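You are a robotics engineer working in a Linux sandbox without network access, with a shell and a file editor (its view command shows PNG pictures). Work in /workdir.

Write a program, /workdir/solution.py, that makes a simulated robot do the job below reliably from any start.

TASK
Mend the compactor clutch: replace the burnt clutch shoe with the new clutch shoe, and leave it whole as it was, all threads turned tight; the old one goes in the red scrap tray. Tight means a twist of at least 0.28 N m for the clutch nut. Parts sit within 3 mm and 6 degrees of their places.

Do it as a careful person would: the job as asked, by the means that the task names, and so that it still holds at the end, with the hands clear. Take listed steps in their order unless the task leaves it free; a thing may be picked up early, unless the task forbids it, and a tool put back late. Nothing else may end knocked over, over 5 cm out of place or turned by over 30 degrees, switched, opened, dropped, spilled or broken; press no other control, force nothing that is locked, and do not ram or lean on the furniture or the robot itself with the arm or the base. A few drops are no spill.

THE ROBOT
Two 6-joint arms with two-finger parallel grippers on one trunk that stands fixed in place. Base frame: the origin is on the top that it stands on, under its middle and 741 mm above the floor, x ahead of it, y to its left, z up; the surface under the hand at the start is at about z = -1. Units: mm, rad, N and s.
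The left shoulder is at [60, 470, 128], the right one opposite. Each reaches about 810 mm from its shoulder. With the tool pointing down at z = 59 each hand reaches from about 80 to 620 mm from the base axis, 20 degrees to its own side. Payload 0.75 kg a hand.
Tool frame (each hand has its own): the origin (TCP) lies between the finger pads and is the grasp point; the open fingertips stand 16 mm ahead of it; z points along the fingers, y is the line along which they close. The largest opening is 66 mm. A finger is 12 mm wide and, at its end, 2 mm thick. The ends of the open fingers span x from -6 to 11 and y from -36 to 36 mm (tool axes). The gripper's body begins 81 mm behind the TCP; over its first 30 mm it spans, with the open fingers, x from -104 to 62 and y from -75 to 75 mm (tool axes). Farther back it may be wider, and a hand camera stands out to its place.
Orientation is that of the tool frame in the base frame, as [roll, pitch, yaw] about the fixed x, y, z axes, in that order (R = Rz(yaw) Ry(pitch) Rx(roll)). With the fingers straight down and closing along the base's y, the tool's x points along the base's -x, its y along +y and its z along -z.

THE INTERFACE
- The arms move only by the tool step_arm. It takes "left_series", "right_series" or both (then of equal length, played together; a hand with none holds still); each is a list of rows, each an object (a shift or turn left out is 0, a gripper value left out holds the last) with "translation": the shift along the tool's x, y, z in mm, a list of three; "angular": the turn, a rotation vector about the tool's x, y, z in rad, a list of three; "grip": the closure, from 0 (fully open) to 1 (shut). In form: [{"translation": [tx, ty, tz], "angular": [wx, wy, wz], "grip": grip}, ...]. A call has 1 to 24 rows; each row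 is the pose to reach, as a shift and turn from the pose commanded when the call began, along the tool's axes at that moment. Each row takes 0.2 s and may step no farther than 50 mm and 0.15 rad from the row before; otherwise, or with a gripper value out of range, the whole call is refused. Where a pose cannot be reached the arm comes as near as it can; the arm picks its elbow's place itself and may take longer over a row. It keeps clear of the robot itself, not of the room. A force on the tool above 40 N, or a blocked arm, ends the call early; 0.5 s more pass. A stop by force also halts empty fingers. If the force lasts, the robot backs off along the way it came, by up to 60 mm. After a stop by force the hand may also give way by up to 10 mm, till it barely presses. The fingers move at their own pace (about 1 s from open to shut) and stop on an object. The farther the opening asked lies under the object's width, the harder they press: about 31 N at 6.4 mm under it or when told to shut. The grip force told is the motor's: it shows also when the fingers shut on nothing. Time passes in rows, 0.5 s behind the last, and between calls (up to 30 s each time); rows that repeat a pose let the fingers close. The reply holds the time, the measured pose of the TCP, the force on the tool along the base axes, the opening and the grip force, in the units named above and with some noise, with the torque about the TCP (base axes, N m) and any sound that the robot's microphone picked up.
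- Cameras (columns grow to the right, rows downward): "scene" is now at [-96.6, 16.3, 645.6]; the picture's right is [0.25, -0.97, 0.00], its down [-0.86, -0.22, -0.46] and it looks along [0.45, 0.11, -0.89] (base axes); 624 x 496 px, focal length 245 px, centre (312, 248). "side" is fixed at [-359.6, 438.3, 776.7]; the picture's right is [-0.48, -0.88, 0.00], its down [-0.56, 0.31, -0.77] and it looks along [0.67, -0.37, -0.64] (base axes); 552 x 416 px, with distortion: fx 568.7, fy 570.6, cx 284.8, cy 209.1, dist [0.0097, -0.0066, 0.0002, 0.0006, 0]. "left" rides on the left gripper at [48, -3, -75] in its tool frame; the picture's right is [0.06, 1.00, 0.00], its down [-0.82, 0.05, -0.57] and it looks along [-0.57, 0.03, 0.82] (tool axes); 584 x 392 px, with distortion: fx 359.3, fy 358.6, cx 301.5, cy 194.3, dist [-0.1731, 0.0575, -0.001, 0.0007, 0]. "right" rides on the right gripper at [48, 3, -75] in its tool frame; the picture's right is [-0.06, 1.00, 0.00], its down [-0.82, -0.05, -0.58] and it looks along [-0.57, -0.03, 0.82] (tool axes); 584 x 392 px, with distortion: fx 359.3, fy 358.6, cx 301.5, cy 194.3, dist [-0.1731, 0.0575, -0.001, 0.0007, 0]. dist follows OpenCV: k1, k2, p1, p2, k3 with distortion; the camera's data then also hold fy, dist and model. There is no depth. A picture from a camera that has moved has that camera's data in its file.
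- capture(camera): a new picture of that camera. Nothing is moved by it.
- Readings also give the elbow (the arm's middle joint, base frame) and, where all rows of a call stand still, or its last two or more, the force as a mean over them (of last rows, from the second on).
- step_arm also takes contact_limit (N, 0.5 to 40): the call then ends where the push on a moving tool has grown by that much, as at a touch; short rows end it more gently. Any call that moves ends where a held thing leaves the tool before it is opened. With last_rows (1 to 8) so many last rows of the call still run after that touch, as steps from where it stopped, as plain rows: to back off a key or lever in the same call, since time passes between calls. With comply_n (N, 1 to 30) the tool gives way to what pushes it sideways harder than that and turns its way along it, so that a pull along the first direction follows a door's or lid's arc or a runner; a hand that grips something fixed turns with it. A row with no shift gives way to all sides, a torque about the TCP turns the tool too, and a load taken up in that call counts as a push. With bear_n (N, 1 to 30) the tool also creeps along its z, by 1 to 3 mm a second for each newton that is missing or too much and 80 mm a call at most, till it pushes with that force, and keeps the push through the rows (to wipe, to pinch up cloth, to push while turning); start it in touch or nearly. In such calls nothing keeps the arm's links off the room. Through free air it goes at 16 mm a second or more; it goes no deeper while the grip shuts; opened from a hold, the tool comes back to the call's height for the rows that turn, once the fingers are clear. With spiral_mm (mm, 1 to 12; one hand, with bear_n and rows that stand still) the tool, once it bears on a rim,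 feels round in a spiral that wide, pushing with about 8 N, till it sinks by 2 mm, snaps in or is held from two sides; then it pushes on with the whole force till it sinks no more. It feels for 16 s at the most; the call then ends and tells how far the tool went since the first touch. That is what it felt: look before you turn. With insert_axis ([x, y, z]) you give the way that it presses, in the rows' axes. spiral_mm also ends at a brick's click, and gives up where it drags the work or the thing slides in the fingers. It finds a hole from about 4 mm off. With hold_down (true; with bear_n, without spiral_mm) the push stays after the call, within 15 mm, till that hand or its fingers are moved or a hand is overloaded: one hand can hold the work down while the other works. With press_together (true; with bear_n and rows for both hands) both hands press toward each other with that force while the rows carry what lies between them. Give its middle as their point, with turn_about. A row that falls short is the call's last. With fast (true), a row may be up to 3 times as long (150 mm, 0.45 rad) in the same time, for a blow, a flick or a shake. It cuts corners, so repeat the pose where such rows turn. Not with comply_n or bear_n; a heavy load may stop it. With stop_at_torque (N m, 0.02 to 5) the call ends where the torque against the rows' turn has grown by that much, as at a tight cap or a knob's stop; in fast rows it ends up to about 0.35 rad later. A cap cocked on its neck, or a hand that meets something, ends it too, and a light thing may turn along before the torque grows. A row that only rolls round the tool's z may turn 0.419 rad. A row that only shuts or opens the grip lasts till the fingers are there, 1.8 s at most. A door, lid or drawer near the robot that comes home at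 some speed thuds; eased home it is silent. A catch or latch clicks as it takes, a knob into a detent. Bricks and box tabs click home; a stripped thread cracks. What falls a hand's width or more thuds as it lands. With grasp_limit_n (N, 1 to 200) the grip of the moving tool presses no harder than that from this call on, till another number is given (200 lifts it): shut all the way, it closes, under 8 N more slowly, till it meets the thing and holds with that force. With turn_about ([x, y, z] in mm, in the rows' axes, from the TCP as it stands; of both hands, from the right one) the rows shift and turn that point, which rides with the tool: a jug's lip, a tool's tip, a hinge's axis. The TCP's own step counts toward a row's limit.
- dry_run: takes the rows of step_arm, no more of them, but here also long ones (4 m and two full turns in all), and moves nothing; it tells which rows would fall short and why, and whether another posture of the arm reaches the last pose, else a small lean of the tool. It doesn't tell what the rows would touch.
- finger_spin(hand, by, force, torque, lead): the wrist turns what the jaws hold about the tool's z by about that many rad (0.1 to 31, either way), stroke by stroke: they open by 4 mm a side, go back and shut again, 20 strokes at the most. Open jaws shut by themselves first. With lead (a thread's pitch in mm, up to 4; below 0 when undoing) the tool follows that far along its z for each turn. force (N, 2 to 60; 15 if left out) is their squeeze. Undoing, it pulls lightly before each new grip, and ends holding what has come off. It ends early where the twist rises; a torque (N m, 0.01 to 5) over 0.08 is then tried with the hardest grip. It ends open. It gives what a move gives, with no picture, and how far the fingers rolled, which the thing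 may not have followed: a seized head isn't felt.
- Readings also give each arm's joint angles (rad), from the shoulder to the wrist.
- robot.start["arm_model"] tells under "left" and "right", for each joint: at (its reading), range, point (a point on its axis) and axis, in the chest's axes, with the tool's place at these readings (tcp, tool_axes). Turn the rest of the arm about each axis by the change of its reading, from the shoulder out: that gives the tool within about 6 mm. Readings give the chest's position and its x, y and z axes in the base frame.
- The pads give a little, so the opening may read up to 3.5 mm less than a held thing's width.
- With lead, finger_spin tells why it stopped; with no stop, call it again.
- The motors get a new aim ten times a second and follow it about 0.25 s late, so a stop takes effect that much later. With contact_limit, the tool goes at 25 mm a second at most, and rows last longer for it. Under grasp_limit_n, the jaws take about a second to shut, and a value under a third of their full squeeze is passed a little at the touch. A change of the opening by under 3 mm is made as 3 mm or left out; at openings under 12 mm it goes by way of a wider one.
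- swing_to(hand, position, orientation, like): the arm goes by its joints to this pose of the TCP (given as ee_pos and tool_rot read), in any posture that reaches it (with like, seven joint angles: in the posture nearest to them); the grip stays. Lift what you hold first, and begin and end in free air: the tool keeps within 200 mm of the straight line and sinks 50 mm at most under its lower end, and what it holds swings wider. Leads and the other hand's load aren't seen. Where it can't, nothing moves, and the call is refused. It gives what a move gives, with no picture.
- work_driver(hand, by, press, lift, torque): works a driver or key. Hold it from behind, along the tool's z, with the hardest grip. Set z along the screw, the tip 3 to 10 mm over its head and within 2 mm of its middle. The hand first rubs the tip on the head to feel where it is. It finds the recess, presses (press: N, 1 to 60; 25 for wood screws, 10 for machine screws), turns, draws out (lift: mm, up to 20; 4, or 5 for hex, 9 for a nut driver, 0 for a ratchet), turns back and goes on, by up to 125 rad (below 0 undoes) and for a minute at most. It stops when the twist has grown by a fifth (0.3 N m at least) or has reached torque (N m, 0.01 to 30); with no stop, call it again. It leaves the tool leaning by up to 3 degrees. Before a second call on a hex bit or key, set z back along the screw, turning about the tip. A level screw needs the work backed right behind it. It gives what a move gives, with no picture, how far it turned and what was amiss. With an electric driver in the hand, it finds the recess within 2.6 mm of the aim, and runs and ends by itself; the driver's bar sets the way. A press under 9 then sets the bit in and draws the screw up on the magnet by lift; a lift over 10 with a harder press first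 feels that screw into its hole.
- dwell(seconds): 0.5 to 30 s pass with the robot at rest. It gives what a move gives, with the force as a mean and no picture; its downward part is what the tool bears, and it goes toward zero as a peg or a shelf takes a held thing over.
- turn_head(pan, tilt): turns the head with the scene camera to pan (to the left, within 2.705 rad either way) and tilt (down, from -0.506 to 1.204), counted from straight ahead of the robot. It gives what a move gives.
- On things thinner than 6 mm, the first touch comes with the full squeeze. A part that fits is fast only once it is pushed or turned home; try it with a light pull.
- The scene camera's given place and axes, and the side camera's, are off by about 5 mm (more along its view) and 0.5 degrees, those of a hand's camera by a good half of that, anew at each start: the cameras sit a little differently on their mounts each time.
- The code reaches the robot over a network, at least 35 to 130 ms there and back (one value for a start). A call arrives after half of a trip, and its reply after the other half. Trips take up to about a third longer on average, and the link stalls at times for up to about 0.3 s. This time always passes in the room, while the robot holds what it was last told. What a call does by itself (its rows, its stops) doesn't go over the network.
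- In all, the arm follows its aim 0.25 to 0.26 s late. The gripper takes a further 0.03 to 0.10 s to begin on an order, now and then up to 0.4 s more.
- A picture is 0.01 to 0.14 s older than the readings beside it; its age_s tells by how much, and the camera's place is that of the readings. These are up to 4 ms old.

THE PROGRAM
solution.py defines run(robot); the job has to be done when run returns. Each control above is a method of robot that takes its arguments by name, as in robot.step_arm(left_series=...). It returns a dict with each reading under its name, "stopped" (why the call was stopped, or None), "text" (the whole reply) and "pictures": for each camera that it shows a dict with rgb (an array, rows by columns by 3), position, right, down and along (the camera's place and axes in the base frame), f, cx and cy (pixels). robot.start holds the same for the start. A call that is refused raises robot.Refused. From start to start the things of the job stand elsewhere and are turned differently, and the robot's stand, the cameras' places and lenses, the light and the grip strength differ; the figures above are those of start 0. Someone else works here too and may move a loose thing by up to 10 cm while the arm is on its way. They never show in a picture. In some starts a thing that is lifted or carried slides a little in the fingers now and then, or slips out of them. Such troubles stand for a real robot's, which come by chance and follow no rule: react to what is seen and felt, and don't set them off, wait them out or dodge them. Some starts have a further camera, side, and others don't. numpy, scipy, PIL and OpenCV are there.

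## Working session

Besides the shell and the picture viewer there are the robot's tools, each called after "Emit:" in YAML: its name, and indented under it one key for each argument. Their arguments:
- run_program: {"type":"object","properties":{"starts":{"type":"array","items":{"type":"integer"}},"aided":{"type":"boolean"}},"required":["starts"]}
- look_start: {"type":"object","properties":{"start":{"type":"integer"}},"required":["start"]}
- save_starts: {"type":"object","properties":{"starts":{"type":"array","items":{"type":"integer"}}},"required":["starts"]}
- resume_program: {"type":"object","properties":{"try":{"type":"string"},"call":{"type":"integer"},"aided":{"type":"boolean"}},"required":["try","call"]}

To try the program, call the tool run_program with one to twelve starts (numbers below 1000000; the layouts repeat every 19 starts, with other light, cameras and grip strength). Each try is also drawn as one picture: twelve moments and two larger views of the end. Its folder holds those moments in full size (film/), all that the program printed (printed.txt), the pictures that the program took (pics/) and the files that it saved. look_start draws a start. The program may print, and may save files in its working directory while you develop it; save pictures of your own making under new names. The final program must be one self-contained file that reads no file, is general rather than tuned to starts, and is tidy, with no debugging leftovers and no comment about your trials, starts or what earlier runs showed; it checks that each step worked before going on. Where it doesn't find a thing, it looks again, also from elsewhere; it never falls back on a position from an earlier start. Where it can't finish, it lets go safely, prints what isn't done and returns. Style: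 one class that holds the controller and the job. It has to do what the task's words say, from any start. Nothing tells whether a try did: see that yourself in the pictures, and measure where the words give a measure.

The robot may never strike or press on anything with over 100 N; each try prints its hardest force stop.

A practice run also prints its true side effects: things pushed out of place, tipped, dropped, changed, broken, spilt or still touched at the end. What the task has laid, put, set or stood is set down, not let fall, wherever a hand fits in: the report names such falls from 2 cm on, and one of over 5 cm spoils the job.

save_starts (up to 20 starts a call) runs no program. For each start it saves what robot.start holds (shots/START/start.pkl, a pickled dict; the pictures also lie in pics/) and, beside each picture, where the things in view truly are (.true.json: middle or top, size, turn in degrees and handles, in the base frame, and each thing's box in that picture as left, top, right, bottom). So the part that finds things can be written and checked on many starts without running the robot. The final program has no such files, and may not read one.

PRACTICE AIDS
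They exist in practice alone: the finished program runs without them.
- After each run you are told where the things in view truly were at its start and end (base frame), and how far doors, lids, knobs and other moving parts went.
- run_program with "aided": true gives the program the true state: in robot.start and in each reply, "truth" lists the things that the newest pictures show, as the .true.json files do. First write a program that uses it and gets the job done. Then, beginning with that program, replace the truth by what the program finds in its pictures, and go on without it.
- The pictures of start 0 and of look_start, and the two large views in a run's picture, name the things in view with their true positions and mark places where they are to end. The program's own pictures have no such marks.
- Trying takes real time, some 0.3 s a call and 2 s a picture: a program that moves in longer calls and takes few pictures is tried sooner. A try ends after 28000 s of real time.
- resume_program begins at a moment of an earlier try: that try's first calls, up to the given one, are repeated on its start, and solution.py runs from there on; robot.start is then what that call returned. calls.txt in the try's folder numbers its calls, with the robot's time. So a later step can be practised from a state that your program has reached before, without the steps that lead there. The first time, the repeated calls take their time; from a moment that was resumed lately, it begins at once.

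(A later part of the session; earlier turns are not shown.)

```bash
cd /workdir && cat build.sh && diff -rq src old/src_v052; ./build.sh && wc -l solution.py && python3 -c "import ast;ast.parse(open('solution.py').read());print('ok')"
```

```text
#!/bin/bash
# ./build.sh -> clean solution ; ./build.sh dev/x.py -> dev build
cd /workdir
if [ -n "$1" ]; then cat src/[a-y]_*.py dev/dev.py "$@" > solution.py; else cat src/[a-z]_*.py > solution.py; fi
python3 -m py_compile solution.py && rm -rf __pycache__
1872 solution.py
ok
```

```bash
cd /workdir && sed -n 1,520p solution.py
```

```text
"""Replace the burnt shoe of a compactor clutch.

The robot takes the stack apart (nut, washer, sheave, drum, cover), parks the parts on the table,
swaps the shoe and builds the stack up again. Where one arm cannot reach both ends of a part's
way, it leaves the part on the table for the other. Every pose comes from fitting the parts' edges
in the hand cameras' pictures; the same fits calibrate the arms, whose readings are off by some
degrees. Units are mm, rad, N and N m.
"""
from itertools import product
from types import SimpleNamespace

import cv2
import numpy as np
from scipy.ndimage import maximum_filter
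from scipy.optimize import least_squares
from scipy.spatial.transform import Rotation

UP = np.array([0.0, 0.0, 1.0])

# The arms.
TICK = 2 * np.pi / 4096                                       # resolution of the joint readings
FRICTION = np.array([5, 11, 7.5, 2.5, 2, 5]) * 1e-3           # lag of a moving joint behind its aim
JITTER = np.array([1.8, 1.3, 3.5, 1.6, 3.2, 3]) * 1e-3        # scatter of where it comes to rest
GIVE = np.array([0, 4.5, 4.0, 0, 0, 0]) * 1e-6                # a joint's sag for each N mm of load
JOINT_DOUBT = np.radians([2.0, 0.7, 0.9, 2.5, 2.5, 2.5])      # how far a joint's reading may be off
WRIST = np.array([0.0, 0.0, -200.0])                          # in the tool's frame
LIMB = 303.0                                                  # length of the upper arm and of the forearm
MAST = np.array([-15.0, 0.0, 0.0])                            # foot of the scene camera's mast
TRUNK = [(0, 0, 50, 0, 50), (*MAST[:2], 40, 0, 600)]          # cylinders: x, y, radius, bottom, top
ROLL = 2.85                                                   # usable roll of the wrist, either way
TIPPING = np.radians(56)                                      # the hand's farthest sideways lean over the table
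LEAN_STEP = 0.22                                              # between the leans that are tried for a grip
OPEN = 66.0
FINGERTIP = 16.0                                              # ahead of the TCP
TIP_ROOM = 1.4                                                # left under the fingertips
# A finger's corners, y counted from its pad: the tip's two, then points on its long edges.
FINGER = np.array([[8.26, -0.1, 16], [-1.27, -0.13, 16], [-23.83, 6.27, -45],
                   [8.69, 2.43, 15], [15.65, 17.91, -20]])

# The pictures.
EDGE_NOISE = 1.0                                              # px, generous as neighbours err alike
EDGE_BLUR = 2.2                                               # px, how far an edge is felt in a search
LIKELIER = 1.12                                               # how much better a rival has to fit than the likeliest
CELL = 4.0                                                    # of the table's plan
PLAN = np.dstack(np.meshgrid(np.arange(-200, 800, CELL), np.arange(-700, 700, CELL)))

# The job; heights count from the table.
SEAT, TABLE, TRAY = "on the clutch", "on the table", "in the scrap tray"
PLATE_HALF, PLATE_TOP = np.array([65.0, 55.0]), 10.8
BOLTS = np.array([(x, y, 13.4) for x in (52, -52) for y in (42, -42)])
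TRAY_HALF, TRAY_FLOOR, TRAY_RIM = np.array([80.0, 60.0]), 4.0, 35.0
HUB_TOP, PIN_TOP, SHAFT_TOP = 46.0, 60.5, 128.9
SHOE_MIDDLE = 38.4                                            # from the shaft's axis
SHOE_HOLES = [(-1.25, 15.05), (-1.25, -15.05)]
SHOE_TOP = np.array([(x, y, 20.0) for x in (-8, -4, 0, 4) for y in (-23, -6, 0, 6, 23)])      # clear of the holes
ASKEW = 0.08                                                  # a part tilted by more doesn't lie flat
PITCH = 1.75
TIGHT = 0.28                                                  # the nut's twist
FURTHER = np.radians(18)                                      # it is turned on by this much, for a margin

# ---------------------------------------------------------------- poses (4 x 4 matrices)

def pose(shift=(0, 0, 0), turn=(0, 0, 0)):
    """The pose with this shift and this rotation vector."""
    T = np.eye(4)
    T[:3, :3] = cv2.Rodrigues(np.array(turn, float))[0]
    T[:3, 3] = shift
    return T


def inverse(T):
    I = np.eye(4)
    I[:3, :3] = T[:3, :3].T
    I[:3, 3] = -T[:3, :3].T @ T[:3, 3]
    return I


def apply(T, points):
    return np.asarray(points, float) @ T[:3, :3].T + T[:3, 3]


def turn_of(T):
    return Rotation.from_matrix(T[:3, :3]).as_rotvec()


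def twist_of(T):
    """Shift and rotation vector of a pose as six numbers."""
    return np.r_[T[:3, 3], turn_of(T)]


def yaw_of(T):
    return np.arctan2(T[1, 0], T[0, 0])


def tilt_of(T):
    return np.arccos(np.clip(T[2, 2], -1, 1))


def turn_between(a, b):
    """The least rotation vector that takes one direction to another."""
    axis = np.cross(a, b) + [1e-9, 0, 0]
    return axis / np.linalg.norm(axis) * np.arctan2(np.linalg.norm(axis), a @ b)


def wrap(angle, period=2 * np.pi):
    return (angle + period / 2) % period - period / 2


def heading(angle):
    return np.array([np.cos(angle), np.sin(angle), 0.0])


def upright(place, yaw=0.0):
    return pose(place, (0, 0, yaw))


def downward(place, yaw):
    """Tool pose with the fingers straight down and the camera looking along this yaw."""
    return upright(place, yaw) @ np.diag([-1.0, 1.0, -1.0, 1.0])


def raised(T, height):
    return pose(UP * height) @ T


def apart(places, place):
    """Level distance."""
    return np.linalg.norm(np.asarray(places)[..., :2] - place[:2], axis=-1)


def within(T, half, places):
    """Which places lie in the level rectangle with these half sides about the pose."""
    return (np.abs((places[..., :2] - T[:2, 3]) @ T[:2, :2]) < half).all(-1)


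def excess(value):
    return np.maximum(value, 0)


def varied(thing, **changes):
    return SimpleNamespace(**{**vars(thing), **changes})


def skirting(poses, post, radius):
    """The poses of a way, pushed out of a circle about a post as far as the way's ends allow."""
    places = np.array(poses)[:, :3, 3]
    distances = apart(places, post)
    least = np.min([distances[k] + 0.7 * apart(places, places[k]) for k in (0, -1)], axis=0).clip(max=radius)
    shifts = (places - post) * [1, 1, 0] * (excess(least - distances) / (distances + 1e-9))[:, None]
    return [pose(shift) @ T for shift, T in zip(shifts, poses)]


def between(A, B, share):
    T = A @ pose(turn=turn_of(inverse(A) @ B) * share)
    T[:3, 3] = A[:3, 3] + (B[:3, 3] - A[:3, 3]) * share
    return T


# ---------------------------------------------------------------- arm kinematics

def forward(arm, q):
    """Tool pose at joint angles q, and its Jacobian (shift over turn)."""
    T = np.eye(4)
    points, axes = [], []
    for point, axis, angle in zip(arm.points, arm.axes, q):
        points.append(T[:3, :3] @ point + T[:3, 3])
        axes.append(T[:3, :3] @ axis)
        step = pose(turn=axis * angle)
        step[:3, 3] = point - step[:3, :3] @ point
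        T = T @ step
    T = T @ arm.home
    axes = np.array(axes)
    return T, np.vstack([np.cross(axes, T[:3, 3] - np.array(points)).T, axes.T])


def backward(arm, goal, q):
    """Joint angles near q that give the pose, or None if there are none."""
    weight = np.array([1, 1, 1, 200, 200, 200.0])
    q = np.array(q, float)
    for _ in range(40):
        T, J = forward(arm, q)
        error = np.r_[goal[:3, 3] - T[:3, 3], turn_of(goal @ inverse(T))] * weight
        if np.linalg.norm(error) < 0.005:
            return q
        J = J * weight[:, None]
        step = np.linalg.solve(J.T @ J + np.eye(6), J.T @ error)
        q += step / max(1.0, np.abs(step).max() / 0.4)
    return None


# ---------------------------------------------------------------- pictures

def view_of(picture):
    """A picture made ready for searching."""
    smooth = cv2.GaussianBlur(np.asarray(picture["rgb"], np.float32), (0, 0), 0.7)
    faint = 2.5 * max(1.0, np.median(np.linalg.norm(smooth[:, 1:] - smooth[:, :-1], axis=2)))
    clear = np.zeros(smooth.shape[:2], np.uint8)
    clear[4:-4, 4:-4] = 1
    return SimpleNamespace(
        smooth=smooth, faint=faint, clear=clear, camera=camera_pose(picture),
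        focus=np.array([picture["f"], picture.get("fy", picture["f"])]),
        centre=np.array([picture["cx"], picture["cy"]]), dist=picture.get("dist", np.zeros(5)))


def edge_field(view, blur):
    """Per pixel the doubled direction of the nearby edges, of length 1 on a clear edge, and whether it is in sight."""
    dx = cv2.Sobel(view.smooth, cv2.CV_32F, 1, 0) / 8
    dy = cv2.Sobel(view.smooth, cv2.CV_32F, 0, 1) / 8
    xx, yy, xy = (cv2.GaussianBlur((a * b).sum(2), (0, 0), blur) for a, b in ((dx, dx), (dy, dy), (dx, dy)))
    scale = xx + yy + 3.7 * view.faint ** 2 / blur
    return np.float32(np.dstack([xx - yy, 2 * xy, scale]) * (view.clear / scale)[..., None])


def camera_pose(picture):
    T = np.eye(4)
    axes = np.array([picture["right"], picture["down"], picture["along"]], float).T
    T[:3, :3] = Rotation.from_matrix(axes).as_matrix()
    T[:3, 3] = picture["position"]
    return T


def project(view, points):
    """Pixels of points that are given in the camera's frame."""
    depth = np.maximum(points[..., 2], 1.0)
    x, y = points[..., 0] / depth, points[..., 1] / depth
    k1, k2, p1, p2, k3 = view.dist
    r2 = np.minimum(x * x + y * y, 4.0)
    gain = 1 + r2 * (k1 + r2 * (k2 + r2 * k3))
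    u = x * gain + 2 * p1 * x * y + p2 * (r2 + 2 * x * x)
    v = y * gain + 2 * p2 * x * y + p1 * (r2 + 2 * y * y)
    return np.stack([u, v], -1) * view.focus + view.centre


def sample(image, pixels):
    """Interpolated values of the image at an array of pixels."""
    flat = np.asarray(pixels, np.float32).reshape(-1, 2)
    rows = np.resize(flat, ((len(flat) + 999) // 1000 + 1, 1000, 2))
    values = cv2.remap(image, rows, None, cv2.INTER_LINEAR, borderMode=cv2.BORDER_REPLICATE)
    return values.reshape(-1, *image.shape[2:])[:len(flat)].reshape(*pixels.shape[:-1], *image.shape[2:])


def in_sight(view, pixels):
    """Which pixels lie in the picture and are not masked."""
    height, width = view.clear.shape
    u = np.clip(np.round(pixels[..., 0]), 0, width - 1).astype(int)
    v = np.clip(np.round(pixels[..., 1]), 0, height - 1).astype(int)
    return view.clear[v, u] > 0


def colours_at(view, places, z):
    """The picture's colours at level places, and which of them are in sight."""
    points = np.concatenate([places[..., :2], np.full((*places.shape[:-1], 1), z)], -1)
    seen = apply(inverse(view.camera), points)
    pixels = project(view, seen)
    return sample(view.smooth, pixels), in_sight(view, pixels) & (seen[..., 2] > 20)


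def kinds_at(view, z):
    """The table's plan at the level z, sorted by colour. Colours count relative to the table's own."""
    colours, shown = colours_at(view, PLAN, z)
    middle = shown & (apart(PLAN, np.array([200, 0])) < 280)
    tint = np.log((colours + 8) / (np.median(colours[middle], axis=0) + 8))
    red, green, blue = np.moveaxis(tint, -1, 0)
    return SimpleNamespace(
        bare=shown & (tint.std(-1) < 0.055) & (np.abs(green) < 0.5),
        red=shown & (red - green > 0.65), dark=shown & (red < -0.3) & (red - green < 0.45),
        yellow=shown & (green - blue > 0.35) & (red - green < 0.55) & (green > -0.3))


def difference(view, first):
    """A view that holds 1 where the picture has changed since the first, and 0 elsewhere."""
    change = np.log((view.smooth + 8) / (first.smooth + 8))
    return varied(view, smooth=np.float32(np.abs(change - np.median(change, axis=(0, 1))).max(-1) > 0.15))


def share_around(mask, inner, outer):
    """For each cell of the plan, the share of a ring around it that the mask covers."""
    span = np.arange(-(outer // CELL), outer // CELL + 1) * CELL
    radius = np.hypot(*np.meshgrid(span, span))
    kernel = np.float32((radius >= inner) & (radius <= outer))
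    return cv2.filter2D(np.float32(mask), -1, kernel / kernel.sum())


def peaks(score, size, least, count):
    """Indices of the few highest scores that lie more than size cells apart."""
    score, found = score.copy(), []
    while len(found) < count and score.max() > least:
        row, column = np.unravel_index(score.argmax(), score.shape)
        score[max(row - size, 0):row + size + 1, max(column - size, 0):column + size + 1] = least
        found.append((row, column))
    return found


def room_in(mask):
    """For each cell of the plan, how far it lies inside the mask."""
    return cv2.distanceTransform(np.uint8(mask), cv2.DIST_L2, 5) * CELL


def relief(mask, eye):
    """How high things can be that cover the mask as seen from the eye, if their fronts lean back a little."""
    def covered(places):
        return sample(np.float32(mask), (places - PLAN[0, 0]) / CELL) > 0.5

    outward = PLAN - eye[:2]
    direction = outward / np.linalg.norm(outward, axis=-1, keepdims=True)
    heights, solid = 25.0 * mask, mask
    for z in range(10, 260, 10):
        solid = solid & covered(PLAN + outward * z / (eye[2] - z)) & covered(PLAN - direction * z / 2)
        heights += 10 * solid
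    return heights


# ---------------------------------------------------------------- edge models

def ring(radius, z, side="all", centre=(0, 0), half=np.pi):
    """A level circle or arc; side tells whether its near part, its far part or all of it shows."""
    count = int(np.clip(radius * half, 28, 130))
    angle = ((np.arange(count) + 0.5) / count * 2 - 1) * half
    out = np.c_[np.cos(angle), np.sin(angle), np.zeros(count)]
    facing = {"near": 1, "far": -1, "all": 0}[side]
    return out * radius + [*centre, z], np.cross(UP, out), out * facing


def line(start, end, count, facing=(0, 0, 0)):
    """A straight edge that shows from the side that it is facing."""
    start, end = np.array(start, float), np.array(end, float)
    points = start + (end - start) * ((np.arange(count) + 0.5) / count)[:, None]
    along = (end - start) / np.linalg.norm(end - start)
    return points, np.tile(along, (count, 1)), np.tile(np.array(facing, float), (count, 1))


def shape(edges, solids=(), screens=()):
    """Edges, and upright cylinders (x, y, radius, bottom, top) that may hide them: its own and the room's."""
    points, tangents, facing = (np.concatenate(column) for column in zip(*edges))
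    return SimpleNamespace(points=points, tangents=tangents, facing=facing, solids=list(solids), screens=screens)


def moved_edges(T, model):
    return apply(T, model.points), model.tangents @ T[:3, :3].T, model.facing @ T[:3, :3].T


def moved_solids(T, solids):
    """Upright cylinders that stand for the moved ones, also where those are tilted."""
    slant, moved = excess(np.sin(tilt_of(T)) - 0.05), []
    for x, y, radius, bottom, top in solids:
        axis = apply(T, [[x, y, bottom], [x, y, top]])
        moved.append((*axis.mean(0)[:2], np.hypot(radius, slant * (top - bottom) / 2),
                      axis[:, 2].min() - radius * slant, axis[:, 2].max() + radius * slant))
    return moved


def hidden(points, eye, solids):
    """Which points are behind one of the cylinders as seen from the eye."""
    x, y, radius, bottom, top = np.reshape(solids, (-1, 5)).T[..., None]
    x, y, z = points[:, 0] - x, points[:, 1] - y, points[:, 2]
    dx, dy, dz = (eye - points).T + 1e-9
    low, high = ((bottom + 0.3 - z) / dz).clip(0, 1), ((top - 0.3 - z) / dz).clip(0, 1)
    nearest = (-(x * dx + y * dy) / (dx * dx + dy * dy)).clip(np.minimum(low, high), np.maximum(low, high))
    return ((low != high) & ((x + dx * nearest) ** 2 + (y + dy * nearest) ** 2 < (radius - 0.4) ** 2)).any(0)


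def outline(view, model, seen):
    """The model's visible edge points with their pixels and normals; seen is its pose in the camera."""
    eye = inverse(seen)[:3, 3]
    shows = ((eye - model.points) * model.facing).sum(1) >= 0
    shows &= ~hidden(model.points, eye, model.solids)
    shows &= ~hidden(apply(view.camera @ seen, model.points), view.camera[:3, 3], model.screens)
    pixels = project(view, apply(seen, model.points))
    along = project(view, apply(seen, model.points + 0.1 * model.tangents)) - pixels
    normals = along[:, ::-1] * [-1, 1] / (np.linalg.norm(along, axis=1, keepdims=True) + 1e-9)
    cells = np.floor(pixels[shows] / 2.5) @ [1, 1e4]
    shows = np.flatnonzero(shows)[np.sort(np.unique(cells, return_index=True)[1])]       # crowded ones count once
    return model.points[shows], pixels[shows], normals[shows]


def nearest_edges(view, pixels, normals, reach):
    """For each pixel the offset along its normal to the likeliest edge, and whether there is one."""
    steps = np.arange(-reach - 1, reach + 1.01, 0.5)
    across = pixels[:, None] + normals[:, None] * steps[:, None]
    along = (normals[:, ::-1] * [-1.3, 1.3])[:, None]
    profile = sum(sample(view.smooth, across + k * along) for k in (-1, 0, 1)) / 3
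    slope = np.linalg.norm(profile[:, 2:] - profile[:, :-2], axis=2)
    middle, steps = slope[:, 1:-1], steps[2:-2]
    peak = (middle >= slope[:, 2:]) & (middle > slope[:, :-2]) & (middle > view.faint)
    merit = np.where(peak, np.sqrt(middle) * np.exp(-(steps / reach) ** 2), 0)
    best, rows = merit.argmax(1), np.arange(len(pixels))
    before, here, after = (slope[rows, best + k] for k in range(3))
    offset = steps[best] + 0.25 * (before - after) / np.minimum(before - 2 * here + after, -1e-6)
    return offset, merit.max(1) > 0


def fit_edges(view, model, guess, spread, reaches=(7, 5, 3, 2), pivot=(0, 0, 0)):
    """Refine a model's pose in the camera. spread is the doubt in its six coordinates about the pivot."""
    about = pose(pivot)
    spread = np.array(spread, float)

    def seen_at(x):
        return guess @ about @ pose(x[:3], x[3:]) @ inverse(about)

    x = np.zeros(6)
    fit = SimpleNamespace(seen=guess, support=0.0, count=0, doubt=np.diag(spread ** 2))
    for reach in reaches:
        points, pixels, normals = outline(view, model, seen_at(x))
        shown = in_sight(view, pixels)
        if shown.sum() < 12:
            return fit
        offset, found = nearest_edges(view, pixels[shown], normals[shown], reach)
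        points, normals = points[shown][found], normals[shown][found]
        targets = pixels[shown][found] + normals * offset[found, None]

        def misses(x):
            return ((project(view, apply(seen_at(x), points)) - targets) * normals).sum(1)

        for _ in range(4):
            miss = misses(x)
            J = np.array([(misses(x + d) - miss) / d.sum() for d in np.diag([.01] * 3 + [1e-4] * 3)]).T
            weight = 1 / (1 + (miss / (reach / 4)) ** 2) / EDGE_NOISE ** 2
            information = J.T @ (J * weight[:, None]) + np.diag(spread ** -2)
            x = x - np.linalg.solve(information, J.T @ (weight * miss) + x / spread ** 2)
        count = int((np.abs(misses(x)) < max(0.9, 0.3 * view.focus[0] / apply(guess, pivot)[2])).sum())
        fit = SimpleNamespace(seen=seen_at(x), support=count / shown.sum(), count=count,
                              doubt=np.linalg.inv(information))
    return fit


def edge_scores(view, field, model, guess, shifts):
    """How well the model's edges run along the picture's, at each of the shifts (in its own frame)."""
    points, _, normals = outline(view, model, guess)
    thin, weight = max(1, len(points) // 70), np.sqrt(len(points) / 100)
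    points, normals = points[::thin], normals[::thin]
    doubled = np.c_[normals[:, 0] ** 2 - normals[:, 1] ** 2, 2 * normals[:, 0] * normals[:, 1]]
    pixels = project(view, np.float32(apply(guess, points)) + np.float32(shifts @ guess[:3, :3].T)[:, None])
    found = sample(field, pixels)
    shown = np.maximum(found[..., 2].sum(1), 0.6 * len(points) + 1)
    return weight * np.einsum("spk,pk->s", found[..., :2], doubled) / shown


def best_places(places, scores, spacing, count):
    """Indices of the few best places that lie apart."""
    best = []
    for _ in range(count):
        best.append(scores.argmax())
        scores = np.where(apart(places, places[best[-1]]) < spacing, -1, scores)
    return best


def scan_edges(view, model, guess, shifts):
    """The model's best few poses among the shifts."""
    scores = edge_scores(view, edge_field(view, EDGE_BLUR), model, guess, shifts)
    spacing = 3 * EDGE_BLUR * guess[2, 3] / view.focus[0]
    return [guess @ pose(shifts[k]) for k in best_places(shifts, scores, spacing, 3)]


def grid(radius, step, levels=(0,)):
    """Level shifts within a radius, at each of the heights."""
    span = np.arange(-(radius // step), radius // step + 1) * step
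    shifts = np.array(np.meshgrid(span, span, levels), float).reshape(3, -1).T
    return shifts[np.hypot(shifts[:, 0], shifts[:, 1]) <= radius]


# ---------------------------------------------------------------- the hand

def hand_points(gap):
    """Points on the outside of the fingers, the camera and the gripper's body, in the tool's frame."""
    fingers = [(x, side * (gap / 2 + 2.4 + 0.44 * up), FINGERTIP - up)
               for up in range(0, 100, 15) for side in (1, -1) for x in (-1.3 - 0.37 * up, 8.3 + 0.2 * up)]
    camera = [(x, y, -62) for x in (35, 65) for y in (-22, 0, 22)]
    body = [(x, y, -81) for x in np.linspace(-104, 62, 12) for y in np.linspace(-75, 75, 11)]
    body += [(x, y, -111) for x in np.linspace(-104, 62, 12) for y in (-75, 75)]
    wrist = [(x, y, z) for x in (-45, 0, 45) for y in (-45, 0, 45) for z in (-140, -200)]
    return np.array(fingers + camera + body + wrist)


def finger_edges(gap):
    """The fingers' outlines in the tool's frame."""
    edges = []
    for side in (1, -1):
        near, far, inner, heel, outer = (FINGER + [0, gap / 2, 0]) * [1, side, 1]
        edges += [line(0.85 * near + 0.15 * far, 0.15 * near + 0.85 * far, 14),
                  line(0.97 * far + 0.03 * inner, inner, 30), line(0.97 * heel + 0.03 * outer, outer, 25)]
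    return shape(edges)


def mask_fingers(view, mount, gap):
    """Take the fingers out of the part of the picture that is searched."""
    cover = np.zeros_like(view.clear)
    height, width = cover.shape
    for side in (1, -1):
        near, far, inner, heel, outer = (FINGER + [0, gap / 2, 0]) * [1, side, 1]
        corners = [outer, heel, near, far, (far + inner) / 2, inner, inner + 0.15 * (inner - far)]
        pixels = project(view, apply(inverse(mount), corners))
        border = width * (1 + 3 * side)
        rest = [[pixels[-1, 0], 2 * height], [border, 2 * height], [border, pixels[0, 1] - 30]]
        cv2.fillPoly(cover, [np.round(np.vstack([pixels, rest])).astype(np.int32)], 1)
    view.clear[cv2.dilate(cover, np.ones((7, 7), np.uint8)) > 0] = 0



# ---------------------------------------------------------------- the clutch

def hexagon(across, z, facing=0):
    corners = [heading((k + 0.5) * np.pi / 3) * across / np.sqrt(3) + UP * z for k in range(7)]
    return [line(0.85 * a + 0.15 * b, 0.15 * a + 0.85 * b, 10, (a + b) * [facing, facing, 0])
            for a, b in zip(corners, corners[1:])]


def posts(corners, height):
    return [line((x, y, 0), (x, y, height), int(height * 0.7)) for x, y, _ in corners]


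def stand_model():
    """The plate with its bolts, the hub and the shaft."""
    edges = [ring(7.95, z, centre=(x, y)) for x, y, z in BOLTS]
    for s in (1, -1):
        edges.append(line((64.95 * s, -50, PLATE_TOP), (64.95 * s, 50, PLATE_TOP), 30, (-s, 0, 0)))
        edges.append(line((-60, 54.95 * s, PLATE_TOP), (60, 54.95 * s, PLATE_TOP), 30, (0, -s, 0)))
    shaft = [(0, 0, 12.4, 0, 67.7), (0, 0, 9.3, 0, 112), (0, 0, 6, 0, SHAFT_TOP)]
    return shape(edges, [(0, 0, 48.8, 38, HUB_TOP)] + shaft)
```

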